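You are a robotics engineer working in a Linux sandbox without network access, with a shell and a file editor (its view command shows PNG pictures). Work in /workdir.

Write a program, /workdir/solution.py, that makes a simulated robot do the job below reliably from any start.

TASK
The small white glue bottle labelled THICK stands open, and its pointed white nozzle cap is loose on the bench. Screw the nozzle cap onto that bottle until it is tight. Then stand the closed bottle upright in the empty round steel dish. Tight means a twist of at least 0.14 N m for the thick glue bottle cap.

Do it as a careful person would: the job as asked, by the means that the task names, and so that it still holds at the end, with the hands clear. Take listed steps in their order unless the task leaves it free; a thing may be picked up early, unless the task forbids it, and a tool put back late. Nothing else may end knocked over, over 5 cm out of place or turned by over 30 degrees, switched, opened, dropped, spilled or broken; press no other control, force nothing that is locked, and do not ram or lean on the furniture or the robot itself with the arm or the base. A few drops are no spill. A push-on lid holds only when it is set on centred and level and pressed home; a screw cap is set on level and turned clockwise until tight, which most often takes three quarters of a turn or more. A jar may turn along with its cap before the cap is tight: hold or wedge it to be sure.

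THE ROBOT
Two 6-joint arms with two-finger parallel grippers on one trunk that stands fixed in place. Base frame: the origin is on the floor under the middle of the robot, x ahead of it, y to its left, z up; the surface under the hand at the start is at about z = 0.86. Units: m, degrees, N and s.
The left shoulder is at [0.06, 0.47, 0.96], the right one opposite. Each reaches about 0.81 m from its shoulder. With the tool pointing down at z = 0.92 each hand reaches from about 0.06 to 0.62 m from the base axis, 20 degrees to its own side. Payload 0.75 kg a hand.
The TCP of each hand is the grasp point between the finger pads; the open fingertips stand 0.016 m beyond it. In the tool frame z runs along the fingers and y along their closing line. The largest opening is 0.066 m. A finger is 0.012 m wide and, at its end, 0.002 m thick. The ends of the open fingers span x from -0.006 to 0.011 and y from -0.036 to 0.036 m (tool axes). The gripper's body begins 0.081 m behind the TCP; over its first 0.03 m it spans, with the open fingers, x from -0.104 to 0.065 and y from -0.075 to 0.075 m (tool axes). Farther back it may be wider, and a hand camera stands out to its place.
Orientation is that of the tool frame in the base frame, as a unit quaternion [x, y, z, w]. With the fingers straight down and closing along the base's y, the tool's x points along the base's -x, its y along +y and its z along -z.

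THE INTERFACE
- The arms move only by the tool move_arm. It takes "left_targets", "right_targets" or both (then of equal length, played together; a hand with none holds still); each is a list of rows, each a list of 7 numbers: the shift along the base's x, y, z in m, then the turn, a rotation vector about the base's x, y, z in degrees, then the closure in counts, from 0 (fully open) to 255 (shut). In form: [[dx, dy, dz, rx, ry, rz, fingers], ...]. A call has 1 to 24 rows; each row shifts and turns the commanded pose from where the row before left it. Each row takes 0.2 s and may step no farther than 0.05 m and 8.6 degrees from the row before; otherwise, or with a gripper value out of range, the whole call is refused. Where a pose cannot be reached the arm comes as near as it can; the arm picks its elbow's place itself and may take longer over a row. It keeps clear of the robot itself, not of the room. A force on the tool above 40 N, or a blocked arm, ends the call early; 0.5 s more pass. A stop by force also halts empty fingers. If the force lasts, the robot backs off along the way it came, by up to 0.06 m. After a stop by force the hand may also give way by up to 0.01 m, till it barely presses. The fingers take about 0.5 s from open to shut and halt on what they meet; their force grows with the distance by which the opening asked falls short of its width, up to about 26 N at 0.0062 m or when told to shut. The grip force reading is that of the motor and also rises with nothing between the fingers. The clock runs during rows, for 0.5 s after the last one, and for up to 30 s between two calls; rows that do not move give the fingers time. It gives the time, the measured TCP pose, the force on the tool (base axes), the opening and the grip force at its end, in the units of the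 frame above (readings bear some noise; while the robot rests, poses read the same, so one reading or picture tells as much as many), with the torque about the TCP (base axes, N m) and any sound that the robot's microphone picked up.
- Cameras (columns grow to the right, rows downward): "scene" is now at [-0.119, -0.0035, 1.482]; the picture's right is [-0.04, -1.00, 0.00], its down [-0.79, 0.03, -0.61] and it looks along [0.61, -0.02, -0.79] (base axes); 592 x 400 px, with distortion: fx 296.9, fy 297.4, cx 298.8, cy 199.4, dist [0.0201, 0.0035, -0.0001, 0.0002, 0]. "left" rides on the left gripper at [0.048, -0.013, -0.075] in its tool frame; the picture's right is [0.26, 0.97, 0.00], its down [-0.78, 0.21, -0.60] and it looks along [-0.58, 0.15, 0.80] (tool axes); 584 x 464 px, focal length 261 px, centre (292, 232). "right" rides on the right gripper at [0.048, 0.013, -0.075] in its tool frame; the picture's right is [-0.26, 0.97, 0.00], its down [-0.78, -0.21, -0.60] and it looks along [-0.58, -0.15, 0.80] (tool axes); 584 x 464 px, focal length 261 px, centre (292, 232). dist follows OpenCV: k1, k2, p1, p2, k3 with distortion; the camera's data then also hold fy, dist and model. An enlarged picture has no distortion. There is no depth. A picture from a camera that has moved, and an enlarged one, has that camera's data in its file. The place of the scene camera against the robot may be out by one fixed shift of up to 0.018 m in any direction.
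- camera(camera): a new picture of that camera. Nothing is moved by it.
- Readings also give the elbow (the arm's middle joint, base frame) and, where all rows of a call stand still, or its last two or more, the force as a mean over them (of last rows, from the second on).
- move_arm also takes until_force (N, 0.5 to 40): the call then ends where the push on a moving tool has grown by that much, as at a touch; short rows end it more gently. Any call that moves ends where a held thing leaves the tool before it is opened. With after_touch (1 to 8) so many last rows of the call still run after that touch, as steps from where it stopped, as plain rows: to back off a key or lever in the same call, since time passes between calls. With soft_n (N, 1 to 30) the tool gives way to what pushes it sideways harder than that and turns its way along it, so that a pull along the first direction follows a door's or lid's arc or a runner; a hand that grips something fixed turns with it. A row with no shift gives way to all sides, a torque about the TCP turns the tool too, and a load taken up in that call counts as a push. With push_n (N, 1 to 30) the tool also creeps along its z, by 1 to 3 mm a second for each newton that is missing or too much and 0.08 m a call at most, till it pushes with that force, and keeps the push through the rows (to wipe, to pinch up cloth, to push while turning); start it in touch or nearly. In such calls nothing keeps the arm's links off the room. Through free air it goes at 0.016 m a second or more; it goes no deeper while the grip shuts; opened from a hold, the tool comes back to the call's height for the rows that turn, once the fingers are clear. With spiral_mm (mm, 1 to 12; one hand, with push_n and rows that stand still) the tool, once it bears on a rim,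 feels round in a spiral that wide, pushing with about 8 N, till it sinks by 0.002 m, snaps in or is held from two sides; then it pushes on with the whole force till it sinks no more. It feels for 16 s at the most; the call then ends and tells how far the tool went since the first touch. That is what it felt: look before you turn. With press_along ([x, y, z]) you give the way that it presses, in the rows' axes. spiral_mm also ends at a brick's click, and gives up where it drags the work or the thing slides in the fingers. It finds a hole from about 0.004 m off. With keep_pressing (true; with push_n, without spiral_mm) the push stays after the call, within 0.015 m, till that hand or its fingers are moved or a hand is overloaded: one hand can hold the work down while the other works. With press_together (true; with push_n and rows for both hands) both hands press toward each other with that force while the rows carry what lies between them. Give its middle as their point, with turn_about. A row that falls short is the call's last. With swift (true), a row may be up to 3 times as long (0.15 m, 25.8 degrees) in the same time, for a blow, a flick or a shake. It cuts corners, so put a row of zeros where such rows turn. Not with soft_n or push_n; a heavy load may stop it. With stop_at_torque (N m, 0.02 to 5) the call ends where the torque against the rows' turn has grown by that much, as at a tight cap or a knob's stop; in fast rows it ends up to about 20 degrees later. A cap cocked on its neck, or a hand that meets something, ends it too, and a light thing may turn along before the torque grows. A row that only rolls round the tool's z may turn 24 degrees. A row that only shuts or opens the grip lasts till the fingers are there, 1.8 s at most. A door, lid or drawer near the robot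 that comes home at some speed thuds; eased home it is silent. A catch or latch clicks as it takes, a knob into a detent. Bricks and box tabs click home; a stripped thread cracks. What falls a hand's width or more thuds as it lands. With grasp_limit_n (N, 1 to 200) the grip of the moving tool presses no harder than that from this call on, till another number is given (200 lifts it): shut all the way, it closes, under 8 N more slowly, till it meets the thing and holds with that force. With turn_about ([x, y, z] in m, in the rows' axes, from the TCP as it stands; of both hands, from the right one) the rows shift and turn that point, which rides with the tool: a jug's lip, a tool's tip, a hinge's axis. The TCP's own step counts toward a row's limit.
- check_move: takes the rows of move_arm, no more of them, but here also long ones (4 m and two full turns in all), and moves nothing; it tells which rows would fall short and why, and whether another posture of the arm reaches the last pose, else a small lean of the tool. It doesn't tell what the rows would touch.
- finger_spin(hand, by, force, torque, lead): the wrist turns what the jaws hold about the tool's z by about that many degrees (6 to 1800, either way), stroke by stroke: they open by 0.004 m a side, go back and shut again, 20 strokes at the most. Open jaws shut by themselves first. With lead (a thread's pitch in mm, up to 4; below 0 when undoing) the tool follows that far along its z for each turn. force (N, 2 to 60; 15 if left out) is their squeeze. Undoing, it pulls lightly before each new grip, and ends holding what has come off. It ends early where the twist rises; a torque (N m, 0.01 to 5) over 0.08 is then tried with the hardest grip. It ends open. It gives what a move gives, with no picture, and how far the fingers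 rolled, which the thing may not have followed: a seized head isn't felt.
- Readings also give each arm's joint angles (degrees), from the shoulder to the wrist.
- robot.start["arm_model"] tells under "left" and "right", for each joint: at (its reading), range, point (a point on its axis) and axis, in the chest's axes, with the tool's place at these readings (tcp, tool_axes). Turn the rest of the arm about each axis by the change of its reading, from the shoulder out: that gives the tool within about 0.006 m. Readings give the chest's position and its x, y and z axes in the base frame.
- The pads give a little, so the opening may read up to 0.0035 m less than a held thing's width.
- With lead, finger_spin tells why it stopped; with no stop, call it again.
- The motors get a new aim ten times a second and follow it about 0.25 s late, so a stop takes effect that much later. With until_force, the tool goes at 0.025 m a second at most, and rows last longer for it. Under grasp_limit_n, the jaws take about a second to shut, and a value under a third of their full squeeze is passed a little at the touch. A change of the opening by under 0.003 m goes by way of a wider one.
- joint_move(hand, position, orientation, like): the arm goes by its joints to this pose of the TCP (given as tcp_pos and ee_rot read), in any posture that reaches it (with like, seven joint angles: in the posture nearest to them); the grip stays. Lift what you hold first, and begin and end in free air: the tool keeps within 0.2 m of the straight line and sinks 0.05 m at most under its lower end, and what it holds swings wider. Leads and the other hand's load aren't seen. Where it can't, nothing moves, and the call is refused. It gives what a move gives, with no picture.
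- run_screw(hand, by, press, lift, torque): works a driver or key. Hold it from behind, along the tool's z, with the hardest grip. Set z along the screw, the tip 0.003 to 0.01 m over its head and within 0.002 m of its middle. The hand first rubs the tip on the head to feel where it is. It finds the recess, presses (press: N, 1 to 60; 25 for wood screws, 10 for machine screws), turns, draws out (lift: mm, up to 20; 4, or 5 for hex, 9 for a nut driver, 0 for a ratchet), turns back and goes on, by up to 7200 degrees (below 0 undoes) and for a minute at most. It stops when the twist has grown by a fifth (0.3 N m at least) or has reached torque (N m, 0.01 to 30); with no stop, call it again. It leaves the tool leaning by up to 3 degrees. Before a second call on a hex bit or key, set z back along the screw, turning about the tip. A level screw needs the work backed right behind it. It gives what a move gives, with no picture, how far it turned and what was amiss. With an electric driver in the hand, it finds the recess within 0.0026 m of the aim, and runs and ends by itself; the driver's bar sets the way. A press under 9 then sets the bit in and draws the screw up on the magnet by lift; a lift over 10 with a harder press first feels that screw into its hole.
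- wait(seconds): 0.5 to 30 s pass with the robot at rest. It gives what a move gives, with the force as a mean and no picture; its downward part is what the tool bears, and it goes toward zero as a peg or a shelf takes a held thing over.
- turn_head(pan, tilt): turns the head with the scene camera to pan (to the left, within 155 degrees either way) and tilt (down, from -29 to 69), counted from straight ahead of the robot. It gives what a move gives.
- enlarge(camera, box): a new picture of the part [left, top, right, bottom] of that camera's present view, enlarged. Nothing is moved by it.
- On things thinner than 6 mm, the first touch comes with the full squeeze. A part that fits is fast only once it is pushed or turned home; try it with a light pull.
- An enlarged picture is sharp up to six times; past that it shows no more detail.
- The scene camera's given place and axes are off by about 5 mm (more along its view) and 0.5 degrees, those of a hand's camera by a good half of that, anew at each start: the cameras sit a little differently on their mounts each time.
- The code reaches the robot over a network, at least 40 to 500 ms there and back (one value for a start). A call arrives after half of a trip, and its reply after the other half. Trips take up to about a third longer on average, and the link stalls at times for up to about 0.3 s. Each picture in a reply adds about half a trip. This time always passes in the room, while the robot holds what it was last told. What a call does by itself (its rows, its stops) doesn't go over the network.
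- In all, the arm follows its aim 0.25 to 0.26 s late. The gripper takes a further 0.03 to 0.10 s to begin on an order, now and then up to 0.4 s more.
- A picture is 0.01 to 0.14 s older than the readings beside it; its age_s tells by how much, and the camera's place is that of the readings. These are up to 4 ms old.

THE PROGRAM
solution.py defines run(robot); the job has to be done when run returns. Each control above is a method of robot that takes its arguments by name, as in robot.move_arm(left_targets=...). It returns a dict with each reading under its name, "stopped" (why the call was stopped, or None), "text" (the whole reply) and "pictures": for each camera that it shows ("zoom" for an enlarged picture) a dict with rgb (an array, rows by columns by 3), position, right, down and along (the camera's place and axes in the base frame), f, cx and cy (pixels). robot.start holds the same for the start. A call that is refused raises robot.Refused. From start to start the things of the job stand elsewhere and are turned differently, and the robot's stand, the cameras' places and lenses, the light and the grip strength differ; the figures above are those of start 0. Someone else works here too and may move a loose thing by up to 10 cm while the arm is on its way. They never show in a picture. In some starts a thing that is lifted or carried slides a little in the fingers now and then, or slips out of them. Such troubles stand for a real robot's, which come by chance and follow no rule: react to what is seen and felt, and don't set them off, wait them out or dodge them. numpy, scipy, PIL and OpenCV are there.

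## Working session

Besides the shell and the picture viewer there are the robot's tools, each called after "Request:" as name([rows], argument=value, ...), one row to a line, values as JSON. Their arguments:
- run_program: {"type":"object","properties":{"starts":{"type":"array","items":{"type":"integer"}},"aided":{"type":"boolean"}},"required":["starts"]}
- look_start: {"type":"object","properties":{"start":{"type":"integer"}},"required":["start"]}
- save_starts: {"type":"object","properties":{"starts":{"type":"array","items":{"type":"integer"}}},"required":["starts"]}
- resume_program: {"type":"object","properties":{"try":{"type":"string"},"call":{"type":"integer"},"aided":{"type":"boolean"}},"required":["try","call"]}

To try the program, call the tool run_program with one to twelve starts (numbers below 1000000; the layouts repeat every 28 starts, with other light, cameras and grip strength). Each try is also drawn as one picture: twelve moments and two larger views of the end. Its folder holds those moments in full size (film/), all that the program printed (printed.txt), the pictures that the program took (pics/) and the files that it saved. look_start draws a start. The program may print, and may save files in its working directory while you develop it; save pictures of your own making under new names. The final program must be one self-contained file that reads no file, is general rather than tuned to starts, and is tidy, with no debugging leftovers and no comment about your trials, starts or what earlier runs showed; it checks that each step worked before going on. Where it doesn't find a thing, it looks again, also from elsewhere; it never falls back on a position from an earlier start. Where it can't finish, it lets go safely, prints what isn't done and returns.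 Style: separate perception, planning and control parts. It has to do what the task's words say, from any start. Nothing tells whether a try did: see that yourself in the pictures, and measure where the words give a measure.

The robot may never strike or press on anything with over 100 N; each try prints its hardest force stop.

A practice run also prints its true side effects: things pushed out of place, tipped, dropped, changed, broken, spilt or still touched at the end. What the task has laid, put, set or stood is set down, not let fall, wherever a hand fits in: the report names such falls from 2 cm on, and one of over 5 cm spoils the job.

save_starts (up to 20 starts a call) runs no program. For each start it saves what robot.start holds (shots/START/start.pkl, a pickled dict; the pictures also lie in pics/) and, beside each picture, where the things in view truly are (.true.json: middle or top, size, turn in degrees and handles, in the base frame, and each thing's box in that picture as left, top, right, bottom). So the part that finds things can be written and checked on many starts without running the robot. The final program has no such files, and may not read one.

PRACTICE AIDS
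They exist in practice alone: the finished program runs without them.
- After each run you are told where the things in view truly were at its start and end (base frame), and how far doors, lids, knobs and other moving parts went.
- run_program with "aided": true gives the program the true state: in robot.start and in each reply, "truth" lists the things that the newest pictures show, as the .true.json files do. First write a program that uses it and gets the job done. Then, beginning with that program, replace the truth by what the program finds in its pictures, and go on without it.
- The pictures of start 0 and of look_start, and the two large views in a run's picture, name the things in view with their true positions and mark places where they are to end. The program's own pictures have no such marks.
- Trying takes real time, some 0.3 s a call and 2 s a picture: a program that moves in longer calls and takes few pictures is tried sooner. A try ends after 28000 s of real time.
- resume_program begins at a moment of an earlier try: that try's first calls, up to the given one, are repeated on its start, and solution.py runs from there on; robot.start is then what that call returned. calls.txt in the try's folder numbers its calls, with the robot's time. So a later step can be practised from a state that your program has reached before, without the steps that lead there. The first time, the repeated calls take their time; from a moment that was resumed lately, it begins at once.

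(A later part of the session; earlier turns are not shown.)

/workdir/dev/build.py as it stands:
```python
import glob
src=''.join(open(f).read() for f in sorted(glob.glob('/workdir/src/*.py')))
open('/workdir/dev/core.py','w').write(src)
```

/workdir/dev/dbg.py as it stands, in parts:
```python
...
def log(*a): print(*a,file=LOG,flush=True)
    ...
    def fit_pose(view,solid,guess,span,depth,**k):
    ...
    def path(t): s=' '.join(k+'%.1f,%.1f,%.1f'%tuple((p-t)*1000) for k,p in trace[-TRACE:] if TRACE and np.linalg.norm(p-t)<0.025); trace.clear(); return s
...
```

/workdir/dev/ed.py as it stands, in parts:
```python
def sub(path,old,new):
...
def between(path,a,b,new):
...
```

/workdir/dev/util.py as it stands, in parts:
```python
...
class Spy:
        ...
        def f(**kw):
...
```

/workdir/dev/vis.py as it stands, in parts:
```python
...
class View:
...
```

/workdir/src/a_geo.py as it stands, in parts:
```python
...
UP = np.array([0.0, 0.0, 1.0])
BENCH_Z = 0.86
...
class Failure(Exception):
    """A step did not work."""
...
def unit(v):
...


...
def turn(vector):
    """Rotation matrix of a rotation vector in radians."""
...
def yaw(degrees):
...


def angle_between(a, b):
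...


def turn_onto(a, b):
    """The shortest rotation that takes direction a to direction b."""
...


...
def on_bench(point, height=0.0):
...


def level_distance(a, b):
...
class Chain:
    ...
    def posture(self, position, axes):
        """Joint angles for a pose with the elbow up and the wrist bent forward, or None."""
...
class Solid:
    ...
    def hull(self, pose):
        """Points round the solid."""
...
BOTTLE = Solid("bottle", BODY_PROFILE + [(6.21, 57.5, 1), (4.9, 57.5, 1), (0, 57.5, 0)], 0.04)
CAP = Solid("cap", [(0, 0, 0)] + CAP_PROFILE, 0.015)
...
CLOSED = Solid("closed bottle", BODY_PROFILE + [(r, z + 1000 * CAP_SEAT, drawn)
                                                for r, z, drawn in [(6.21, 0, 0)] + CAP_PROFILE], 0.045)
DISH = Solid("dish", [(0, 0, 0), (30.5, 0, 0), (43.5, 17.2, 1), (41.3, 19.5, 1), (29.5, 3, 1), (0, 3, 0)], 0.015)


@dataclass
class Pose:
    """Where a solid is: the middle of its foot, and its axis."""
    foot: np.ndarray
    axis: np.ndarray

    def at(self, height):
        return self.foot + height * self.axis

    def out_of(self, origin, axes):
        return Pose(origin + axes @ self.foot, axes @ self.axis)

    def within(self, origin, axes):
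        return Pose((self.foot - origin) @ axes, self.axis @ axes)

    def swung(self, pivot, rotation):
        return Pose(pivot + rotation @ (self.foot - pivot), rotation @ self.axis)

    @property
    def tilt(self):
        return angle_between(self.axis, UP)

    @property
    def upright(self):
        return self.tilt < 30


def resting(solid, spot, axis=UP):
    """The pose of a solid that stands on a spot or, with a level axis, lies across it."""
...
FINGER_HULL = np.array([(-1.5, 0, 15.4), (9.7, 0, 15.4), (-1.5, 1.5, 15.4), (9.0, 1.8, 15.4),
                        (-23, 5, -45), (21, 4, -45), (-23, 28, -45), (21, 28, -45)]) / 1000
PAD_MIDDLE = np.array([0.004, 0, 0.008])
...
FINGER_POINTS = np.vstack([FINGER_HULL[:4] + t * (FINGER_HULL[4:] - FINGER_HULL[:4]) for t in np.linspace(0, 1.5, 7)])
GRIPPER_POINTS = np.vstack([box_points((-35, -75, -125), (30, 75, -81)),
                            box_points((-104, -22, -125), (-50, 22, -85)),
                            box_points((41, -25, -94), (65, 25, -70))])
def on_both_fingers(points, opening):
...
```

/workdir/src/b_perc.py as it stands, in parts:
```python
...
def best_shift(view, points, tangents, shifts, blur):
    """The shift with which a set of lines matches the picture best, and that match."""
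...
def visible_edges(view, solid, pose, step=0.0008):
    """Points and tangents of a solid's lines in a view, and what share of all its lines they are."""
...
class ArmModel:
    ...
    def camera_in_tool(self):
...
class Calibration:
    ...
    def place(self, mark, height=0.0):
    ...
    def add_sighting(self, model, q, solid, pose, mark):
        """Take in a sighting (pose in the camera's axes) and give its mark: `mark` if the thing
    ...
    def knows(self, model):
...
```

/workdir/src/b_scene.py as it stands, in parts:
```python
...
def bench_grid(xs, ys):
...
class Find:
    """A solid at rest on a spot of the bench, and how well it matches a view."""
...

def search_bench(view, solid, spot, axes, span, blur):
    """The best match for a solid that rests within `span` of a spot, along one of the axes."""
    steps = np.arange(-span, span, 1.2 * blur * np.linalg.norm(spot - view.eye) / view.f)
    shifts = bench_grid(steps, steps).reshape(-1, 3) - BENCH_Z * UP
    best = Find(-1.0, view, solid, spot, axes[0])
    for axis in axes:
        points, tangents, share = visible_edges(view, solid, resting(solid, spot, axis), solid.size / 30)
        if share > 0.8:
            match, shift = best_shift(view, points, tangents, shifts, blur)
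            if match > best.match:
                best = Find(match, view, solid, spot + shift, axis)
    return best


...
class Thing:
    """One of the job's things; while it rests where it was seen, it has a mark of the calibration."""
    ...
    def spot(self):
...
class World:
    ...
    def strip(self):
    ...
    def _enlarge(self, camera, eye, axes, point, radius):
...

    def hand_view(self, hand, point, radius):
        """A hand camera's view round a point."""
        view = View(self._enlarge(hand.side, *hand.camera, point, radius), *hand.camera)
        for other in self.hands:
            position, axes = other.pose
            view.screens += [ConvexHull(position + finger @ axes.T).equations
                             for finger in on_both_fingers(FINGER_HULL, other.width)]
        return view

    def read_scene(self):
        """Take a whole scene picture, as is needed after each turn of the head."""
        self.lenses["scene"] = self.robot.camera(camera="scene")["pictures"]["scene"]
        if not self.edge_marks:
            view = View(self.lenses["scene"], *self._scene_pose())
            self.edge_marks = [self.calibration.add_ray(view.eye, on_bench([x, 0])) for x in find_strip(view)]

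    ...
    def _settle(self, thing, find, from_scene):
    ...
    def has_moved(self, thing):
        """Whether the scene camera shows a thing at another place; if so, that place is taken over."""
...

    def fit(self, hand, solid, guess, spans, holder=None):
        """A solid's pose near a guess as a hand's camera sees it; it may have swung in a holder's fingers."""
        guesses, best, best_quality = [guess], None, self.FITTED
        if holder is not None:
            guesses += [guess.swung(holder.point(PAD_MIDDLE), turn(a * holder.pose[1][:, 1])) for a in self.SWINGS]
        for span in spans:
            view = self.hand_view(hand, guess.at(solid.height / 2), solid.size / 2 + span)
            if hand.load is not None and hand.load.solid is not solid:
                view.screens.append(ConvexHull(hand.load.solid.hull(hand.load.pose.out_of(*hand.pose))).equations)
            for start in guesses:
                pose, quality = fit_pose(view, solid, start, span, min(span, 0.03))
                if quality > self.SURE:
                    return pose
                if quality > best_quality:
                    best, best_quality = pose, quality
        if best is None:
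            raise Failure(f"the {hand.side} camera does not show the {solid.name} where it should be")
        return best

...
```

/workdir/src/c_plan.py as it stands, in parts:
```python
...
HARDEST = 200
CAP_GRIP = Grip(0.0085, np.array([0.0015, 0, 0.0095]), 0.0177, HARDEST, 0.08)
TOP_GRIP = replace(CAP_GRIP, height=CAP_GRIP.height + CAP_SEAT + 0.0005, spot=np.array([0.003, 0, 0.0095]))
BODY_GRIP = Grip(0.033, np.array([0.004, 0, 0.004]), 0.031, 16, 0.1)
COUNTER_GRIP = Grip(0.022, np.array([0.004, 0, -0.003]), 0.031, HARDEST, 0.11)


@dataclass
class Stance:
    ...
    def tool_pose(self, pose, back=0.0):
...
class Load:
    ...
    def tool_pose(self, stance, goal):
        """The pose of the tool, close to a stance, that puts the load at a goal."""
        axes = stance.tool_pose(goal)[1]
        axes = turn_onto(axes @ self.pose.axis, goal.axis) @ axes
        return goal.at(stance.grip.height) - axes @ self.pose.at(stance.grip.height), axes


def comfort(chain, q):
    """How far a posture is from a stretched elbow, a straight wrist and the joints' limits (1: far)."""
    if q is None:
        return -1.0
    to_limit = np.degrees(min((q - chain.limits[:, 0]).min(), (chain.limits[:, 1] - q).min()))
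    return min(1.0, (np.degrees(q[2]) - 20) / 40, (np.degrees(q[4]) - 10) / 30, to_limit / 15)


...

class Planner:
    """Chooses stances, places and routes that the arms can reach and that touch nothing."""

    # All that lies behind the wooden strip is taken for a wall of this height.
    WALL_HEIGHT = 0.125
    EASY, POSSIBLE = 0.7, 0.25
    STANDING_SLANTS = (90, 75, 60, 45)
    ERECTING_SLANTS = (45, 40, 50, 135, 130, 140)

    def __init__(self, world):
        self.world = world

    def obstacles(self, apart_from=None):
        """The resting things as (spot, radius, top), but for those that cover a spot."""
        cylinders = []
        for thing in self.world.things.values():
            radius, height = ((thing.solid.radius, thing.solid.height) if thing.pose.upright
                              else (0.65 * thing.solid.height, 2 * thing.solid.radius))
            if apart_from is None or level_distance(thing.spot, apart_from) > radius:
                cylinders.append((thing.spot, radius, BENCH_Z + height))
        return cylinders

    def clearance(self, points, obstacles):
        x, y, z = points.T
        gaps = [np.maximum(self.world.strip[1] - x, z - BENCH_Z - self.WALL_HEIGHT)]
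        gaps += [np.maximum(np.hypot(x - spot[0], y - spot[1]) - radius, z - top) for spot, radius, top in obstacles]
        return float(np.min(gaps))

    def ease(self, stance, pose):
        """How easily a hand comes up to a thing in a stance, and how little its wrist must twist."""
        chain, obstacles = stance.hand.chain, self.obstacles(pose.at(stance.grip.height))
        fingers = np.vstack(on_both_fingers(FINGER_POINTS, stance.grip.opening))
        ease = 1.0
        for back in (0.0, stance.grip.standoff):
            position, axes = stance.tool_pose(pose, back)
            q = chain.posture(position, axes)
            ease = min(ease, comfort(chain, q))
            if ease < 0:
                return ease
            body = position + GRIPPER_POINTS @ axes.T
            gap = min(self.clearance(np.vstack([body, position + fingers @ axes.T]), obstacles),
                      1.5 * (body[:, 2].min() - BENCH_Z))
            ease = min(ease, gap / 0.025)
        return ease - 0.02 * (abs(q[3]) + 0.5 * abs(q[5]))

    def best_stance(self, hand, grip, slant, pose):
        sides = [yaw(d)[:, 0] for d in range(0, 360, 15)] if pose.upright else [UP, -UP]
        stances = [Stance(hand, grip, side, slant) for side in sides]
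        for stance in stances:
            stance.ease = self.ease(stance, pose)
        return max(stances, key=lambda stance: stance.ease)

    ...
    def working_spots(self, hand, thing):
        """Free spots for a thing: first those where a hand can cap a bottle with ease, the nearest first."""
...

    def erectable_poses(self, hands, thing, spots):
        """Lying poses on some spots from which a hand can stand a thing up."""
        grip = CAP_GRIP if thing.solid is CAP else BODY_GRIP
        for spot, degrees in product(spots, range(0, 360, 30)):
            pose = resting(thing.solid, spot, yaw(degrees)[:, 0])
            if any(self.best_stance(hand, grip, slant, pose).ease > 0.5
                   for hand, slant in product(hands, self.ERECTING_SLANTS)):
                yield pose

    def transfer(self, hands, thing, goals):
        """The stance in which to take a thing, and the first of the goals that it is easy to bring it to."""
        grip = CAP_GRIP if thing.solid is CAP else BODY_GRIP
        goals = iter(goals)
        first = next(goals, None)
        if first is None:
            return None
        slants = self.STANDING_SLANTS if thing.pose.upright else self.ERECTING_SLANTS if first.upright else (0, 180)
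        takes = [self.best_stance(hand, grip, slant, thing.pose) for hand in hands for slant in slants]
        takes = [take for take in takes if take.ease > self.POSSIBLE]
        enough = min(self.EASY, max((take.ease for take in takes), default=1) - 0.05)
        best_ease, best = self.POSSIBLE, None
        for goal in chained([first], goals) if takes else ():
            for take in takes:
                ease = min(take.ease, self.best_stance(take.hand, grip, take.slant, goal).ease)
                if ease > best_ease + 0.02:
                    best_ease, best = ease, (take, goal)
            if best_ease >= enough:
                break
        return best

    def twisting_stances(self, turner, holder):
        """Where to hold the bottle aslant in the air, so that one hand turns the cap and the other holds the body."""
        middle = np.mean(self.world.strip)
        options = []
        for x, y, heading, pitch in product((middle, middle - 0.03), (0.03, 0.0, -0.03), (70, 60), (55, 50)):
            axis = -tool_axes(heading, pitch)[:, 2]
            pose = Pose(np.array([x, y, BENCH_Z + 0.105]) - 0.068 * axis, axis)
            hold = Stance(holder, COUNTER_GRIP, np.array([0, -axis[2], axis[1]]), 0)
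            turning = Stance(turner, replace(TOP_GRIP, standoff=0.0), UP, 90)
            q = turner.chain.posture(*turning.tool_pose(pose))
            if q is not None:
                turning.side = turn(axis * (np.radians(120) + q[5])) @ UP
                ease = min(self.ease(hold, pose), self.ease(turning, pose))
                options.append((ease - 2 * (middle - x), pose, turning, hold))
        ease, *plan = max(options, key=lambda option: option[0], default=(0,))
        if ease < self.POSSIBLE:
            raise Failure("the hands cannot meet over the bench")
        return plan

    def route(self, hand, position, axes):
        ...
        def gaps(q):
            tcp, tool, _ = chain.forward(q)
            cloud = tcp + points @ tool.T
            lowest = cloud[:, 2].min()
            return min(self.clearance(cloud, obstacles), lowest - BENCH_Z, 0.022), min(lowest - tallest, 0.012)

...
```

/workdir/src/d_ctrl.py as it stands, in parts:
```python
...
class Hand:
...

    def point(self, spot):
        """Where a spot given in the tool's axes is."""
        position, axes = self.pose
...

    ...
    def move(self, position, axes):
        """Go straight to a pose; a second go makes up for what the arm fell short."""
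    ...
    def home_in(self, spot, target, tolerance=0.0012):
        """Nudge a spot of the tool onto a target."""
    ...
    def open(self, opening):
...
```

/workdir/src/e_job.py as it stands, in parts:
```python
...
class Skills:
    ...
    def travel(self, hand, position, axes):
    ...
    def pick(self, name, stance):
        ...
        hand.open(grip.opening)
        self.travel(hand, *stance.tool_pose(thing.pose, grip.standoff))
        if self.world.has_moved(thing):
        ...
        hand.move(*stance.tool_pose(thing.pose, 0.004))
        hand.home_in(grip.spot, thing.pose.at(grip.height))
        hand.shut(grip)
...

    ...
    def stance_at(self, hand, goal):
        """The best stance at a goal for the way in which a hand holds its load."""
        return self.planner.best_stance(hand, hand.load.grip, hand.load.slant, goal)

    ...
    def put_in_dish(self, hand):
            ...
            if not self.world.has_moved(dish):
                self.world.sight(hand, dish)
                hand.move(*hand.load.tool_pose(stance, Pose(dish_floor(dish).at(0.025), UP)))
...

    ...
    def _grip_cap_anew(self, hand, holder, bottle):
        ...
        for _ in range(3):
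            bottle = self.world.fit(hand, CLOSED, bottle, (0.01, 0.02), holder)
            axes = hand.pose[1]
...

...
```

Request:
resume_program(try="036_start9", call=166, aided=true)

```text
start 9: the program ran to its end; ended at 223 s after 3 calls; force stops 0; side effects: none; picture: runs/037_start9/film.png
truly, at the start (base frame, m): thick glue bottle middle [0.295, -0.014, 0.889], turned -12.0 degrees; screw dish top [0.32, 0.217, 0.862], turned 105.0 degrees; steel screw dish middle [0.32, 0.217, 0.869], turned 105.0 degrees; thick glue bottle cap middle [0.4, -0.13, 0.881], turned -90.0 degrees; green battery middle [0.56, -0.135, 0.887], turned -90.0 degrees; pickup selector switch middle [0.65, 0.316, 0.967], turned to -0.0 degrees (shut -22.0, open 22.0); bass thumbwheel middle [0.711, 0.112, 0.971], turned to 0.0 degrees (shut 0.0, open 360.0); black spare pickup middle [0.59, -0.21, 0.873], turned -90.0 degrees
truly, at the end (base frame, m): thick glue bottle middle [0.358, -0.046, 0.889], turned 31.0 degrees; screw dish top [0.32, 0.217, 0.862], turned 105.0 degrees; thick glue bottle cap middle [0.358, -0.046, 0.931], turned 152.0 degrees; green battery middle [0.56, -0.135, 0.887], turned -90.0 degrees; steel screw dish middle [0.32, 0.217, 0.869], turned 105.0 degrees; black spare pickup middle [0.59, -0.21, 0.873], turned -90.0 degrees; guitar bridge middle [0.595, 0.485, 0.869], turned -10.0 degrees; bass thumbwheel middle [0.711, 0.112, 0.971], turned to 0.0 degrees (shut 0.0, open 360.0); tailpiece middle [0.75, -0.01, 0.966], turned to -0.0 degrees (shut 0.0, open 110.0); felt oil pad middle [0.585, 0.68, 0.877], turned -90.0 degrees; pickup selector switch middle [0.65, 0.316, 0.967], turned to -0.0 degrees (shut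 -22.0, open 22.0); green buffing compound bar middle [0.653, 0.432, 0.871], turned -84.0 degrees; old toothbrush middle [0.665, 0.58, 0.871], turned -88.0 degrees
truly, parts that move: pickup selector switch turns from -22 (shut) to 22 (open) degrees: -0 at the start, -0 to -0 on the way, -0 at the end; bass thumbwheel turns from 0 (shut) to 360 (open) degrees: 0 at the start, 0 to 0 on the way, 0 at the end; tailpiece turns from 0 (shut) to 110 (open) degrees: -0 at the start, -0 to -0 on the way, -0 at the end; treble thumbwheel turns from 0 (shut) to 360 (open) degrees: 0 at the start, 0 to 0 on the way, 0 at the end
time: 218.3
left_tcp_pos: [0.2802, 0.4692, 1.0522]
left_ee_rot: [0.003, 1.0, 0.002, 0.0]
left_force: [5.6, -0.7, -0.2]
left_mean force: [6.32, -0.49, 0.63]
left_moment: [-0.07, -0.12, -0.05]
left_width: 0.066
left_grasp_force: 0.2
left_joint angles: [0.4, -26.3, 0.0, 116.9, -0.2, 89.4, 0.0]
left_elbow: [-0.0208, 0.4713, 1.2567]
right_tcp_pos: [0.3454, -0.0437, 0.9278]
right_ee_rot: [0.756, 0.653, 0.013, 0.041]
right_force: [2.7, 3.5, 5.1]
right_mean force: [2.89, 4.49, 4.9]
right_moment: [-0.23, 0.26, -0.05]
right_width: 0.0424
right_grasp_force: 0.1
right_joint angles: [58.1, 33.8, 0.0, 65.6, -5.0, 80.5, 157.1]
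right_elbow: [0.1732, -0.2846, 1.174]
right joints allow a turn about the tool's z of: [10.0, -330.0]
chest position: [-0.0001, 0.0002, 0.9599]
chest axes: [[1.0, 0.0, 0.0], [0.0, 1.0, 0.0], [0.0, 0.0, 1.0]]
head pan, tilt: [-0.1, 50.1]
[ 56.56  33.84  65.7   -0.09  80.63 161.12] (array([ 0.34, -0.04,  0.93]), array([[ 0.25,  0.97, -0.  ],
       [ 0.97, -0.25, -0.  ],
       [-0.  ,  0.  , -1.  ]]))
[ 56.6   33.66  51.7   -0.08  95.44 161.28] [-0.    0.    0.07] time: 223.3
left_tcp_pos: [0.2799, 0.4693, 1.0523]
left_ee_rot: [0.003, 1.0, 0.002, 0.0]
left_force: [4.8, -0.4, 0.1]
left_moment: [-0.06, -0.07, -0.02]
left_width: 0.066
left_grasp_force: 0.1
left_joint angles: [0.3, -26.4, 0.0, 117.0, -0.2, 89.4, 0.0]
left_elbow: [-0.0192, 0.4689, 1.256]
right_tcp_pos: [0.3453, -0.0437, 1.0022]
right_ee_rot: [0.764, 0.644, 0.008, 0.043]
right_force: [4.4, 6.7, -4.6]
right_moment: [-0.11, 0.01, 0.01]
right_width: 0.0424
right_grasp_force: 0.0
right_joint angles: [58.1, 33.7, 0.0, 51.7, -4.9, 95.3, 157.3]
right_elbow: [0.1754, -0.2841, 1.1764]
right joints allow a turn about the tool's z of: [10.0, -330.0]
chest position: [-0.0001, 0.0002, 0.9599]
chest axes: [[1.0, 0.0, 0.0], [0.0, 1.0, 0.0], [0.0, 0.0, 1.0]]
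head pan, tilt: [-0.1, 50.1]
```

```bash
cd /workdir; sed -n 74,120p runs/036_start9/log.txt | cut -c1-170; grep -n FAIL runs/036_start9/log.txt; sed -n 1,12p runs/036_start9/log.txt | cut -c1-150
```

```text
[180 t]   fit closed bottle span 0.015 q 0.96 share 1.00 shift [-0.61 -0.79  0.05] dtilt 0.1 err [-0.87  3.37 -0.77] truetilt 0
[180 t] sight mark 6 cost 21 off [ 0.15  0.29  0.13 -0.98  0.79 -2.48] err [-0.37  3.94 -1.11] truetilt 0
[182 t]   fit closed bottle span 0.015 q 0.98 share 1.00 shift [-0.5  -0.18  0.5 ] dtilt 0.2 err [-0.89  3.81 -0.61] truetilt 0
[182 t] sight mark 6 cost 23 off [ 0.01  0.43 -0.01 -0.59  0.86 -3.24] err [-0.1   3.55 -1.13] truetilt 0
[189 t262.5] home_in [ 0.54 -0.33  0.73]
[190 t265.9] shut left w 28.4 f 15.4
[190 t265.9] pick bottle slant 60 ease 0.99 w 28.4 foot [21.73 -1.08 32.12]
[192 t271.6] travel left to [317.1  224.99 949.59] miss [-2.47  0.17  4.62] q [ 59.  -7. 125. -35.  50.  82.]
[193 t]   fit closed bottle span 0.008 q 0.88 share 0.92 shift [0.81 1.25 0.32] dtilt 0.3 err [-1.49  4.38 -2.22] truetilt 1
[193 t] sight_load foot [20.97  0.28 31.89] axis [-0.51 -0.01 -0.86] w 28.4
[194 t] _best_find dish up=True dish 0.67 [315.69 224.32] [0. 0. 1.] err [-4.31  7.32  0.75] truetilt 0
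[195 t]   fit dish span 0.015 q 0.74 share 0.59 shift [ 3.03 -2.27 -1.71] dtilt 2.2 err [-2.19  4.6  -2.09] truetilt 0
[195 t] sight mark 5 cost 32 off [ 0.11  0.47 -0.21 -1.16  1.15 -2.67] err [ 0.09  4.44 -0.27] truetilt 0
[204 t285.8] lower [ 1.63 -0.96  2.33] <n1.1,-0.5,2.7 n1.5,-0.7,2.5 n1.6,-0.9,2.4 n1.6,-1.0,2.3> tilt 1.0 F [4.4, -9.0, 16.7]
[210 t300.1] travel left to [ 285.18  470.2  1050.  ] miss [ 1.23 -2.19  0.74] q [  1. -26. 117.   1.  88.   3.]
[210 t300.1] --- survey
[213 t] _best_find dish up=True dish 0.80 [317.6  221.43] [0. 0. 1.] err [-3.4   4.43  0.75] truetilt 0
[213 t] _best_find bottle up=True closed bottle 0.71 [325.2  224.07] [0. 0. 1.] err [ 2.2   8.07 -4.  ] truetilt 0
MODE ('closed_l', 0.8, -25)
[3 t7.0] travel left to [ 283.   470.2 1050. ] miss [-0.7 -1.  -0.8] q [  0. -26. 117.  -0.  89.   0.]
[5 t] fingers [ 3.09  0.56 -0.14] 0.93
[7 t16.2] travel right to [ 283.  -469.8 1050. ] miss [-0.7  1.9 -0.9] q [  1. -26. 117.  -0.  89.   1.]
[9 t] fingers [-4.49 -0.47  0.76] 0.85
[9 t] --- survey
[12 t] _best_find dish up=True dish 0.90 [315.3  210.53] [0. 0. 1.] err [-4.7  -6.47  0.75] truetilt 0
[12 t] _best_find bottle up=True bottle 0.71 [293.9  -24.35] [0. 0. 1.] err [ -1.1  -10.35  -0.25] truetilt 0
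[12 t] _best_find cap up=True cap 0.81 [ 399.99 -141.85] [0. 0. 1.] err [ -0.01 -11.85   0.32] truetilt 0
[15 t30.2] travel right to [ 401.05 -140.79  958.  ] miss [-0.25 -0.31 -1.4 ] q [44. 25. 75. -0. 80. -1.]
[16 t] _best_find cap up=True cap 0.83 [ 400.11 -142.92] [0. 0. 1.] err [  0.11 -12.92   0.32] truetilt 0
[17 t]   fit cap span 0.05 q 0.97 share 1.00 shift [ 6.8   8.54 -2.23] dtilt 5.0 err [ 6.36 -2.95 -1.93] truetilt 0
```

```bash
cd /workdir; cp -r src bak/src_05; cat > /tmp/e1.py <<'E'
import sys; sys.path.insert(0,'/workdir/dev')
from ed import *
A,B,C,D,E='src/a_geo.py','src/b_scene.py','src/c_plan.py','src/d_ctrl.py','src/e_job.py'
sub(A,'''(43.5, 17.2, 1), (41.3, 19.5, 1), (29.5, 3, 1), (0, 3, 0)], 0.015)''','''(43.5, 17.5, 1), (42.5, 17.5, 0), (29.5, 2.8, 1),
                      (0, 2.8, 0)], 0.015)''')
sub(A,'''    @property
    def tilt(self):''','''    def squared(self, height):
        """The pose made exactly upright or exactly level by a turn about a point of its axis."""
        axis = UP if self.upright else unit(self.axis * [1, 1, 0])
        return Pose(self.at(height) - height * axis, axis)

    @property
    def tilt(self):''')
between(B,'def search_bench(','@dataclass\nclass Thing','''def search_bench(view, solid, spot, axes, span, blur, least_share):
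    """The best match for a solid that rests within `span` of a spot, along one of the axes."""
    steps = np.arange(-span, span, 1.2 * blur * np.linalg.norm(spot - view.eye) / view.f)
    shifts = bench_grid(steps, steps).reshape(-1, 3) - BENCH_Z * UP
    best = Find(-1.0, view, solid, spot, axes[0])
    for axis in axes:
        points, tangents, share = visible_edges(view, solid, resting(solid, spot, axis), solid.size / 30)
        if share > least_share:
            match, shift = best_shift(view, points, tangents, shifts, blur)
            if match > best.match:
                best = Find(match, view, solid, spot + shift, axis)
    return best


def find_resting(view, solid, spot, span, upright, least_share=0.8):
    """Search round a spot for a standing or a lying solid, first coarsely, then finely."""
    def axes(middle, headings, slopes):
        return [UP] if upright else [unit(yaw(d) @ middle + slope * UP) for d, slope in product(headings, slopes)]

    rough = search_bench(view, solid, spot, axes(np.array([1.0, 0, 0]), range(0, 360, 12), [0]), span, 2.2, least_share)
    fine_axes = axes(rough.axis, range(-9, 10, 3), (0, -0.24, 0.2))
    return search_bench(view, solid, rough.spot, fine_axes, 0.005, 1.3, least_share)


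''')
between(B,'    def hand_view(self','    def read_scene','''    def hand_view(self, hand, point, radius, past_load=False):
        """A hand camera's view round a point, in which the fingers, and maybe the load, are in the way."""
        view = View(self._enlarge(hand.side, *hand.camera, point, radius), *hand.camera)
        hulls = [hand.load.solid.hull(hand.load.pose.out_of(*hand.pose))] if past_load else []
        for other in self.hands:
            position, axes = other.pose
            hulls += [position + finger @ axes.T for finger in on_both_fingers(FINGER_HULL, other.width)]
        view.screens = [ConvexHull(points).equations for points in hulls]
        return view

''')
between(B,'    def fit(self',None,'''    def fit(self, hand, solid, guess, spans, hinge=None):
        """A solid's pose near a guess as a hand's camera sees it; it may have swung about a hinge (point, axis)."""
        guesses = [guess] + [guess.swung(hinge[0], turn(angle * hinge[1])) for angle in self.SWINGS if hinge]
        best, best_quality = None, self.FITTED
        for span in spans:
            view = self.hand_view(hand, guess.at(solid.height / 2), solid.size / 2 + span,
                                  hand.load is not None and hand.load.solid is not solid)
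            for start in guesses:
                pose, quality = fit_pose(view, solid, start, span, min(span, 0.03))
                if quality > self.SURE:
                    return pose
                if quality > best_quality:
                    best, best_quality = pose, quality
        if best is None:
            raise Failure(f"the {hand.side} camera does not show the {solid.name} where it should be")
        return best

    def sight(self, hand, thing):
        """Measure a resting thing with a hand's camera; if it stands, this also calibrates the arm."""
        solid, guess = thing.solid, thing.pose
        spans = (0.015, 0.05) if self.calibration.knows(hand.model) else (0.05, 0.07)
        if guess.upright:
            pose = self.fit(hand, solid, guess, spans)
            thing.mark = self.calibration.add_sighting(hand.model, hand.q, solid, pose.within(*hand.camera), thing.mark)
            plausible = thing.mark is not None or (
                pose.tilt < 8 and np.linalg.norm(pose.at(solid.anchor) - guess.at(solid.anchor)) < 0.005)
        else:
            pose = self.fit(hand, solid, guess, spans, (guess.at(solid.anchor), unit(np.cross(guess.axis, UP))))
            thing.mark = None
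            plausible = not pose.upright and abs(pose.at(solid.anchor)[2] - BENCH_Z - 0.015) < 0.025
        if not plausible:
            raise Failure(f"the {solid.name} is not where it was")
        thing.pose = pose
        for other in self.things.values():
            if other.mark is not None:
                other.pose = resting(other.solid, self.calibration.place(other.mark), other.pose.axis)

    def sight_dish(self, hand):
        """Measure the dish's place with a hand's camera, if enough of it shows past the load."""
        dish = self.things["dish"]
        view = self.hand_view(hand, dish.pose.at(DISH.anchor), DISH.radius + 0.02, past_load=True)
        find = find_resting(view, DISH, dish.pose.foot, 0.018, upright=True, least_share=0.25)
        if find.match > self.FOUND:
            self._settle(dish, find, from_scene=False)

    def sight_load(self, hand):
        """Measure anew how a hand holds its load. A picture tells the direction better than the
        distance, so the known distance still counts unless the load has clearly slid."""
        load = hand.load
        pose = self.fit(hand, load.solid, load.pose.out_of(*hand.pose), (0.008, 0.02), hand.hinge).within(*hand.pose)
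        seen, known = pose.at(load.grip.height), load.pose.at(load.grip.height)
        ray = unit(seen - hand.model.camera_in_tool()[0])
        farther = (known - seen) @ ray
        load.pose = Pose(pose.foot + 0.7 * (abs(farther) < 0.003) * farther * ray, pose.axis)
''')
sub(D,'''    def point(self, spot):''','''    @property
    def hinge(self):
        """The line about which a load can swing between the pads."""
        return self.point(PAD_MIDDLE), self.pose[1][:, 1]

    def point(self, spot):''')
sub(E,'(0.01, 0.02), holder)','(0.01, 0.02), holder.hinge)')
sub(E,'self.world.sight(hand, dish)','self.world.sight_dish(hand)')
between(E,'        self.travel(hand, *stance.tool_pose(thing.pose, grip.standoff))','        hand.home_in(grip.spot, thing.pose','''        self.travel(hand, *stance.tool_pose(thing.pose.squared(grip.height), grip.standoff))
        if self.world.has_moved(thing):
            raise Failure(f"the {name} has been moved")
        for back in (0.065, 0.035, 0.004):
            self.world.sight(hand, thing)
            aim = thing.pose.squared(grip.height)
            if self.planner.ease(stance, aim) < 0.05:
                raise Failure(f"there is no room to grip the {name} this way")
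            hand.move(*stance.tool_pose(aim, back))
''')
sub(E,'''        """The best stance at a goal for the way in which a hand holds its load."""
        return self.planner.best_stance(hand, hand.load.grip, hand.load.slant, goal)''','''        """The best stance at a goal for the way in which a hand holds its load. A thing that is
        stood down leaning a little rights itself, so the hand need not come in flat for it."""
        slant = hand.load.slant
        if goal.upright and abs(slant - 90) < 65:
            slant = np.clip(slant, 45, 135)
        return self.planner.best_stance(hand, hand.load.grip, slant, goal)''')
sub(C,'''        """The pose of the tool, close to a stance, that puts the load at a goal."""
        axes = stance.tool_pose(goal)[1]
        axes = turn_onto(axes @ self.pose.axis, goal.axis) @ axes
''','''        """The pose of the tool, close to a stance and never flat, that puts the load at a goal."""
        axes = stance.tool_pose(goal)[1]
        axes = turn_onto(axes @ self.pose.axis, goal.axis) @ axes
        too_flat = np.radians(angle_between(axes[:, 2], -UP) - 48)
        if too_flat > 0:
            axes = turn(too_flat * unit(np.cross(UP, axes[:, 2]))) @ axes
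''')
between(C,'    # All that lies behind','    def ease(self','''    # All that lies behind the wooden strip is taken for a wall of this height.
    WALL_HEIGHT, WALL_SETBACK = 0.125, 0.015
    EASY, POSSIBLE = 0.7, 0.25
    STANDING_SLANTS = (90, 75, 60, 45)
    ERECTING_SLANTS = (45, 50, 135, 130)
    LYING_SLANTS = (0, 180, -25, 205, 25, 155, -45, 225)

    def __init__(self, world):
        self.world = world

    def obstacles(self, apart_from=None):
        """The resting things as upright cylinders (spot, radius, top), but for those that cover a spot."""
        cylinders = []
        for thing in self.world.things.values():
            solid, pose = thing.solid, thing.pose
            if pose.upright:
                own = [(thing.spot, solid.radius, BENCH_Z + solid.height)]
            else:
                points = [pose.at(share * solid.height) for share in (0.1, 0.3, 0.5, 0.7, 0.9)]
                own = [(point, 1.2 * solid.radius, point[2] + solid.radius) for point in points]
            if apart_from is None or all(level_distance(spot, apart_from) > radius for spot, radius, _ in own):
                cylinders += own
        return cylinders

    def clearance(self, points, obstacles):
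        x, y, z = points.T
        gaps = [np.maximum(self.world.strip[1] + self.WALL_SETBACK - x, z - BENCH_Z - self.WALL_HEIGHT)]
        gaps += [np.maximum(np.hypot(x - spot[0], y - spot[1]) - radius, z - top) for spot, radius, top in obstacles]
        return float(np.min(gaps))

''')
sub(C,'''        slants = self.STANDING_SLANTS if thing.pose.upright else self.ERECTING_SLANTS if first.upright else (0, 180)
        takes = [self.best_stance(hand, grip, slant, thing.pose) for hand in hands for slant in slants]
''','''        pose = thing.pose.squared(grip.height)
        slants = self.STANDING_SLANTS if pose.upright else self.ERECTING_SLANTS if first.upright else self.LYING_SLANTS
        takes = [self.best_stance(hand, grip, slant, pose) for hand in hands for slant in slants]
''')
E
python3 /tmp/e1.py && python3 dev/build.py && cat dev/ed.py && cat >> dev/dbg.py <<'E'
def _finit(self,*a):
    Exception.__init__(self,*a); log('FAILURE',*a,'@',' < '.join(f'{f.name}:{f.lineno}' for f in traceback.extract_stack()[-2::-1] if 'core' in f.filename))
core.Failure.__init__=_finit
E
grep -n "_best_find" runs/036_start{3,11,5,12,17,44}/log.txt | grep "up=False" | cut -c1-170 | awk -F: '!s[$1]++ || c[$1]++<1'
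```

```text
def sub(path,old,new):
    path='/workdir/'+path; s=open(path).read(); assert s.count(old)==1,(path,old[:60],s.count(old)); open(path,'w').write(s.replace(old,new))
def between(path,a,b,new):
    path='/workdir/'+path; s=open(path).read(); i=s.index(a); j=s.index(b,i) if b else len(s); open(path,'w').write(s[:i]+new+s[j:])
runs/036_start3/log.txt:27:[35 t] _best_find cap up=False cap 0.69 [ 328.51 -120.45] [ 0.53 -0.85  0.  ] err [-11.15   6.19   1.88] truetilt 104
runs/036_start3/log.txt:30:[39 t] _best_find cap up=False cap 0.69 [ 327.27 -120.25] [ 0.56 -0.83  0.  ] err [-12.19   6.51   1.88] truetilt 104
runs/036_start11/log.txt:27:[34 t] _best_find cap up=False cap 0.69 [ 373.55 -122.04] [0.1  0.99 0.  ] err [-0.79 -0.75 -0.12] truetilt 90
runs/036_start11/log.txt:32:[37 t] _best_find cap up=False cap 0.69 [ 373.55 -122.04] [0.1  0.99 0.  ] err [-0.79 -0.75 -0.12] truetilt 90
runs/036_start5/log.txt:27:[31 t] _best_find bottle up=False bottle 0.77 [ 446.17 -217.45] [1. 0. 0.] err [-9.08 -0.45  0.45] truetilt 91
runs/036_start5/log.txt:32:[34 t] _best_find bottle up=False bottle 0.77 [ 446.24 -217.31] [1. 0. 0.] err [-9.01 -0.31  0.45] truetilt 91
runs/036_start12/log.txt:27:[35 t] _best_find bottle up=False bottle 0.81 [ 549.29 -106.46] [0.98 0.17 0.  ] err [ 4.21 -6.42  0.45] truetilt 91
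runs/036_start12/log.txt:32:[38 t] _best_find bottle up=False bottle 0.81 [ 548.49 -106.04] [0.98 0.17 0.  ] err [ 3.41 -6.    0.45] truetilt 91
runs/036_start17/log.txt:63:[100 t] _best_find bottle up=False closed bottle 0.63 [360.68 -17.04] [ 0.31 -0.95  0.  ] err [-4.26  2.18  0.45] truetilt 91
runs/036_start17/log.txt:66:[104 t] _best_find closed bottle up=False closed bottle 0.62 [361.54 -17.06] [ 0.31 -0.95  0.  ] err [-3.41  2.16  0.45] truetilt 91
runs/036_start44/log.txt:82:[200 t] _best_find bottle up=False closed bottle 0.53 [336.14  37.12] [ 0.56 -0.83  0.  ] err [ 6.19 -0.62 -7.55] truetilt 80
runs/036_start44/log.txt:85:[205 t] _best_find closed bottle up=False closed bottle 0.55 [336.42  36.21] [ 0.56 -0.83  0.  ] err [ 6.47 -1.53 -7.55] truetilt 80
```

```bash
cd /workdir; cat > /tmp/e2.py <<'E'
import sys; sys.path.insert(0,'/workdir/dev')
from ed import *
A,B,C,D,E='src/a_geo.py','src/b_scene.py','src/c_plan.py','src/d_ctrl.py','src/e_job.py'
between(E,'    def bring_to_right_hand','    def close_bottle','''    def stand_up(self, name, spots):
        """Stand a thing on one of some spots or, if it lies badly for that, first lay it better."""
        thing = self.world.things[name]
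        return (self.shift(name, (Pose(spot, UP) for spot in spots))
                or not thing.pose.upright and self.shift(name, self.planner.erectable_poses(self.hands, thing, spots)))

    def bring_to_right_hand(self, name):
        """Stand a thing where the right hand can work on it from above, or else move what is in the way."""
        things, other = self.world.things, "cap" if name == "bottle" else "bottle"
        if self.stand_up(name, self.planner.working_spots(self.right, things[name])):
            return
        if other in things and level_distance(things[other].spot, things[name].spot) < 0.12:
            spots = self.planner.working_spots(self.right, things[other])
            if self.stand_up(other, [spot for spot in spots if level_distance(spot, things[name].spot) > 0.14]):
                return
        raise Failure(f"no hand can move the {name}")

''')
E
python3 /tmp/e2.py && python3 dev/build.py && cat > dev/t14.py <<'E'
import sys,pickle,time,glob; sys.path.insert(0,'/workdir/dev')
from util import *
from collections import Counter
rng=np.random.default_rng(int(sys.argv[1])); N=int(sys.argv[2])
files=[sorted(glob.glob(f'runs/035_start{s}/state_*.pkl'),key=lambda f:int(f.split('_')[-1][:-4]))[1] for s in (3,5,8,10,12,14,17)]
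C=Counter()
class Done(Exception): pass
for it in range(N):
    job=pickle.load(open(files[it%len(files)],'rb')); w=job.world; f,b=w.strip
    dish=w.things['dish']; kind=['cap','open','closed'][it%3]
    def rnd(): return on_bench([rng.uniform(f+0.03,b-0.015),rng.uniform(-0.25,0.25)])
    def free():
        while True:
            p=rnd()
            if level_distance(p,dish.spot)>0.075: return p
    ax=yaw(rng.uniform(0,360))[:,0]; p=free()
    w.things={'dish':dish}; mid=(f+b)/2
    if kind=='cap':
        w.things['cap']=Thing(CAP,resting(CAP,p,ax))
        while True:
            q=on_bench([mid+rng.uniform(-.06,.02),rng.uniform(-.15,.03)]) if it%2 else p+yaw(rng.uniform(0,360))[:,0]*rng.uniform(0.04,0.07)
            if level_distance(q,p)>0.04 and level_distance(q,dish.spot)>.065 and f+.02<q[0]<b-.02: break
        w.things['bottle']=Thing(BOTTLE,resting(BOTTLE,q)); name='cap'
    elif kind=='open':
        w.things['bottle']=Thing(BOTTLE,resting(BOTTLE,p,ax)); name='bottle'
        q=on_bench([b-.12,-.13]); q=q if level_distance(q,p)>.05 else q+[0,-.1,0]
        w.things['cap']=Thing(CAP,resting(CAP,q))
    else: w.things['bottle']=Thing(CLOSED,resting(CLOSED,p,ax)); name='bottle'
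    steps=[]
    def pick(n,st): steps.append(f"{n[0]}{st.hand.side[0]}{st.slant}:{st.ease:.1f}"); job._n=n
    def put(h,goal): t=w.things[job._n]; t.pose=goal
    job.skills.pick,job.skills.put=pick,put
    t=time.time(); ok=False
    try:
        for k in range(6):
            job.bring_to_right_hand(name)
            if w.things[name].pose.upright: ok=True; break
    except Failure as e: pass
    C[kind,ok,len(steps)]+=1
    if not ok or len(steps)>2: print(kind,ok,'front %.0f back %.0f y %.0f'%((p[0]-f)*1000,(b-p[0])*1000,p[1]*1000),'heading %.0f'%np.degrees(np.arctan2(ax[1],ax[0])),'dish %.0f'%(1000*level_distance(p,dish.spot)),steps,'%.1f s'%(time.time()-t),flush=True)
print(sorted(C.items()))
E
(python3 dev/t14.py 1 60 > /tmp/mc1.txt 2>&1 & python3 dev/t14.py 2 60 > /tmp/mc2.txt 2>&1; wait); cat /tmp/mc1.txt /tmp/mc2.txt
```

```text
cap False front 254 back 27 y -178 heading -176 dish 330 ['br90:1.0'] 7.7 s
cap True front 205 back 82 y 21 heading -14 dish 181 ['bl45:0.9', 'cl-25:0.9', 'cr155:0.7', 'cr130:0.6'] 29.6 s
closed False front 232 back 53 y 5 heading 94 dish 214 [] 0.8 s
open False front 76 back 210 y 151 heading -77 dish 83 [] 0.7 s
closed False front 49 back 232 y 178 heading 69 dish 83 [] 1.1 s
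cap False front 261 back 24 y -175 heading -70 dish 391 ['br75:1.0'] 2.7 s
closed False front 252 back 35 y 163 heading -118 dish 108 [] 0.9 s
cap True front 186 back 95 y -127 heading -41 dish 252 ['br90:1.0', 'cr180:1.0', 'cr130:0.6'] 10.6 s
cap True front 74 back 219 y -52 heading -111 dish 184 ['br60:1.0', 'cr25:0.9', 'cr130:0.6'] 4.2 s
closed False front 259 back 22 y 137 heading -152 dish 189 [] 0.9 s
cap True front 207 back 71 y 48 heading -75 dish 111 ['bl60:0.8', 'cl205:0.7', 'cr130:0.6'] 17.2 s
open False front 234 back 52 y -188 heading 106 dish 373 ['cr90:1.0'] 2.7 s
cap False front 228 back 52 y -55 heading 83 dish 218 ['br75:0.9'] 2.7 s
closed False front 264 back 18 y 129 heading 72 dish 216 [] 0.9 s
cap False front 189 back 104 y -60 heading 130 dish 171 ['br75:1.0'] 6.0 s
cap True front 182 back 104 y -69 heading -0 dish 263 ['br75:0.9', 'cr-25:1.0', 'cr130:0.6'] 14.6 s
cap True front 75 back 211 y 87 heading 12 dish 77 ['bl60:1.0', 'cl-45:0.6', 'cr130:0.6'] 11.6 s
open False front 256 back 25 y 227 heading 162 dish 136 [] 0.8 s
closed False front 263 back 30 y -239 heading -73 dish 363 [] 0.9 s
[(('cap', False, 1), 4), (('cap', True, 1), 3), (('cap', True, 2), 7), (('cap', True, 3), 5), (('cap', True, 4), 1), (('closed', False, 0), 6), (('closed', True, 1), 10), (('closed', True, 2), 4), (('open', False, 0), 2), (('open', False, 1), 1), (('open', True, 1), 12), (('open', True, 2), 5)]
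cap False front 270 back 23 y 92 heading -132 dish 109 [] 0.8 s
closed False front 143 back 142 y 97 heading -27 dish 77 [] 1.3 s
cap True front 218 back 67 y -244 heading -26 dish 447 ['br90:0.7', 'cr180:0.8', 'cr130:0.6'] 4.0 s
cap True front 180 back 107 y -57 heading 92 dish 252 ['cr-25:1.0', 'cr0:1.0', 'cr130:0.6'] 15.3 s
closed False front 257 back 21 y 53 heading 146 dish 137 [] 0.9 s
closed False front 141 back 140 y 44 heading 31 dish 86 [] 1.1 s
cap True front 86 back 192 y -173 heading -134 dish 329 ['br90:1.0', 'cr180:1.0', 'cr130:0.6'] 16.5 s
cap True front 226 back 55 y 231 heading 24 dish 201 ['bl60:1.0', 'cl-45:1.0', 'cr0:1.0', 'cr130:0.6'] 17.3 s
cap True front 113 back 173 y 86 heading -10 dish 112 ['br60:1.0', 'cl-45:0.9', 'cr130:0.6'] 25.8 s
closed False front 250 back 31 y -73 heading -123 dish 246 [] 1.0 s
[(('cap', False, 0), 1), (('cap', True, 1), 5), (('cap', True, 2), 9), (('cap', True, 3), 4), (('cap', True, 4), 1), (('closed', False, 0), 4), (('closed', True, 1), 9), (('closed', True, 2), 7), (('open', True, 1), 11), (('open', True, 2), 9)]
```

```bash
cd /workdir; cat > /tmp/e3.py <<'E'
import sys; sys.path.insert(0,'/workdir/dev')
from ed import *
A,B,C,D,E='src/a_geo.py','src/b_scene.py','src/c_plan.py','src/d_ctrl.py','src/e_job.py'
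between(C,'        """The pose of the tool, close to a stance and never','def comfort(','''        """The pose of the tool, close to a stance, that puts the load at a goal; it is made steeper
        where the gripper would meet the bench."""
        axes = stance.tool_pose(goal)[1]
        axes = turn_onto(axes @ self.pose.axis, goal.axis) @ axes
        for _ in range(25):
            position = goal.at(self.grip.height) - axes @ self.pose.at(self.grip.height)
            if (position + GRIPPER_POINTS @ axes.T)[:, 2].min() > BENCH_Z + 0.009:
                break
            axes = turn(np.radians(1) * unit(np.cross(UP, axes[:, 2]))) @ axes
        return position, axes


''')
sub(E,'''abs(slant - 90) < 65:
            slant = np.clip(slant, 45, 135)''','''20 < slant < 150:
            slant = np.clip(slant, 40, 130)''')
sub(C,'''COUNTER_GRIP = Grip''','''FOOT_GRIP = replace(BODY_GRIP, height=0.012)
COUNTER_GRIP = Grip''')
sub(C,'''0.031, HARDEST, 0.11)
''','''0.031, HARDEST, 0.11)
# For moving a thing about: the usual grip, then those for when it lies in a tight place.
GRIPS = {CAP: [CAP_GRIP], BOTTLE: [BODY_GRIP, FOOT_GRIP], CLOSED: [BODY_GRIP, FOOT_GRIP, TOP_GRIP]}
''')
between(C,'    # All that lies behind','    def __init__(self, world)','''    # All that lies behind the wooden strip is taken for a wall; the lower height is for the last resort.
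    WALL_HEIGHT, LOW_WALL_HEIGHT, WALL_SETBACK = 0.125, 0.09, 0.015
    # Levels of ease, and the gap round the hand that counts as full ease.
    EASY, TIGHT, POSSIBLE, ROOMY = 0.7, 0.35, 0.25, 0.025
    STANDING_SLANTS = (90, 75, 60, 45)
    ERECTING_SLANTS = (45, 40, 50, 135, 130, 140)
    LYING_SLANTS = (0, 180, -25, 205, 25, 155, -45, 225)

''')
between(C,'    def clearance(self','    def best_stance','''    def wall_gap(self, points, height):
        x, _, z = points.T
        return float(np.maximum(self.world.strip[1] + self.WALL_SETBACK - x, z - BENCH_Z - height).min())

    def ease(self, stance, pose):
        """How easily a hand comes up to a thing in a stance, and how little its wrist must twist."""
        chain, obstacles = stance.hand.chain, self.obstacles(pose.at(stance.grip.height))
        points = np.vstack([GRIPPER_POINTS, *on_both_fingers(FINGER_POINTS, stance.grip.opening)])
        ease = 1.0
        for back in (0.0, stance.grip.standoff):
            position, axes = stance.tool_pose(pose, back)
            q = chain.posture(position, axes)
            ease = min(ease, comfort(chain, q))
            if ease < 0:
                return ease
            cloud = position + points @ axes.T
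            to_bench = 1.5 * (cloud[:len(GRIPPER_POINTS), 2].min() - BENCH_Z)
            to_wall = max(self.wall_gap(cloud, self.WALL_HEIGHT),
                          min(self.wall_gap(cloud, self.LOW_WALL_HEIGHT), self.TIGHT * self.ROOMY))
            ease = min(ease, min(to_bench, to_wall, obstacle_gap(cloud, obstacles)) / self.ROOMY)
        return ease - 0.02 * (abs(q[3]) + 0.5 * abs(q[5]))

''')
sub(C,'''class Planner:''','''def obstacle_gap(points, obstacles):
    x, y, z = points.T
    return min((np.maximum(np.hypot(x - spot[0], y - spot[1]) - radius, z - top).min()
                for spot, radius, top in obstacles), default=np.inf)


class Planner:''')
sub(C,'''            return min(self.clearance(cloud, obstacles), lowest - BENCH_Z, 0.022), min(lowest - tallest, 0.012)''',
'''            clear = min(obstacle_gap(cloud, obstacles), self.wall_gap(cloud, self.WALL_HEIGHT), lowest - BENCH_Z)
            return min(clear, 0.022), min(lowest - tallest, 0.012)''')
between(C,'    def erectable_poses','    def twisting_stances','''    def erectable_poses(self, hands, thing, spots):
        """Lying poses on some spots from which a hand can stand a thing up."""
        for spot, degrees in product(spots, range(0, 360, 30)):
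            pose = resting(thing.solid, spot, yaw(degrees)[:, 0])
            if any(self.best_stance(hand, GRIPS[thing.solid][0], slant, pose).ease > 0.5
                   for hand, slant in product(hands, self.ERECTING_SLANTS)):
                yield pose

    def transfer(self, hands, thing, goals):
        """The stance in which to take a thing, and the first of the goals that it is easy to bring it to."""
        goals = iter(goals)
        first = next(goals, None)
        if first is None:
            return None
        grips, slants = GRIPS[thing.solid], self.LYING_SLANTS
        if first.upright:
            grips, slants = grips[:1], self.STANDING_SLANTS if thing.pose.upright else self.ERECTING_SLANTS
        takes = [self.best_stance(hand, grip, slant, thing.pose.squared(grip.height))
                 for grip, slant, hand in product(grips, slants, hands)]
        takes = [take for take in takes if take.ease > self.POSSIBLE]
        enough = min(self.EASY, max((take.ease for take in takes), default=1) - 0.05)
        best_ease, best = 0.0, None
        for goal in chained([first], goals) if takes else ():
            for take in takes:
                ease = min(take.ease, self.best_stance(take.hand, take.grip, take.slant, goal).ease)
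                if ease > max(best_ease + 0.02, self.POSSIBLE):
                    best_ease, best = ease, (take, goal)
            if best_ease >= enough:
                break
        return best

''')
E
python3 /tmp/e3.py && python3 dev/build.py && sed -i 's/steps.append(f"{n\[0\]}{st.hand.side\[0\]}{st.slant}:/steps.append(f"{n[0]}{st.hand.side[0]}{st.slant}h{st.grip.height*1000:.0f}:/' dev/t14.py && (python3 dev/t14.py 1 60 > /tmp/mc1.txt 2>&1 & python3 dev/t14.py 2 60 > /tmp/mc2.txt 2>&1; wait); cat /tmp/mc1.txt /tmp/mc2.txt
```

```text
cap True front 254 back 27 y -178 heading -176 dish 330 ['br90h33:1.0', 'cr155h8:0.3', 'cr130h8:0.5'] 12.3 s
cap True front 205 back 82 y 21 heading -14 dish 181 ['bl45h33:0.9', 'cl-25h8:0.9', 'cr155h8:0.7', 'cr130h8:0.6'] 56.5 s
closed False front 232 back 53 y 5 heading 94 dish 214 [] 1.3 s
open False front 76 back 210 y 151 heading -77 dish 83 [] 1.0 s
cap False front 261 back 24 y -175 heading -70 dish 391 ['br75h33:1.0'] 2.5 s
closed False front 252 back 35 y 163 heading -118 dish 108 [] 0.9 s
cap True front 74 back 219 y -52 heading -111 dish 184 ['br60h33:1.0', 'cr155h8:0.9', 'cr40h8:0.7'] 27.3 s
cap True front 207 back 71 y 48 heading -75 dish 111 ['bl60h33:0.8', 'cl205h8:0.7', 'cl130h8:0.5'] 15.5 s
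open False front 234 back 52 y -188 heading 106 dish 373 ['cr90h8:1.0'] 3.8 s
cap False front 228 back 52 y -55 heading 83 dish 218 ['br75h33:0.9'] 3.5 s
closed False front 264 back 18 y 129 heading 72 dish 216 [] 1.5 s
cap False front 189 back 104 y -60 heading 130 dish 171 ['br75h33:1.0'] 13.3 s
cap True front 182 back 104 y -69 heading -0 dish 263 ['br75h33:0.9', 'cr-25h8:1.0', 'cr130h8:0.6'] 30.3 s
closed False front 263 back 30 y -239 heading -73 dish 363 [] 1.0 s
[(('cap', False, 1), 3), (('cap', True, 1), 5), (('cap', True, 2), 7), (('cap', True, 3), 4), (('cap', True, 4), 1), (('closed', False, 0), 4), (('closed', True, 1), 10), (('closed', True, 2), 6), (('open', False, 0), 1), (('open', False, 1), 1), (('open', True, 1), 14), (('open', True, 2), 4)]
cap False front 270 back 23 y 92 heading -132 dish 109 [] 0.8 s
cap True front 218 back 67 y -244 heading -26 dish 447 ['br90h33:0.7', 'cr180h8:0.8', 'cr40h8:0.7'] 17.6 s
cap True front 86 back 192 y -173 heading -134 dish 329 ['br90h33:1.0', 'cr180h8:1.0', 'cr130h8:0.6'] 30.1 s
cap True front 226 back 55 y 231 heading 24 dish 201 ['bl60h33:1.0', 'cl-45h8:1.0', 'cr130h8:0.3'] 18.7 s
cap True front 113 back 173 y 86 heading -10 dish 112 ['br60h33:1.0', 'cl-25h8:1.0', 'cr40h8:0.5'] 22.4 s
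[(('cap', False, 0), 1), (('cap', True, 1), 6), (('cap', True, 2), 9), (('cap', True, 3), 4), (('closed', True, 1), 9), (('closed', True, 2), 11), (('open', True, 1), 11), (('open', True, 2), 9)]
```

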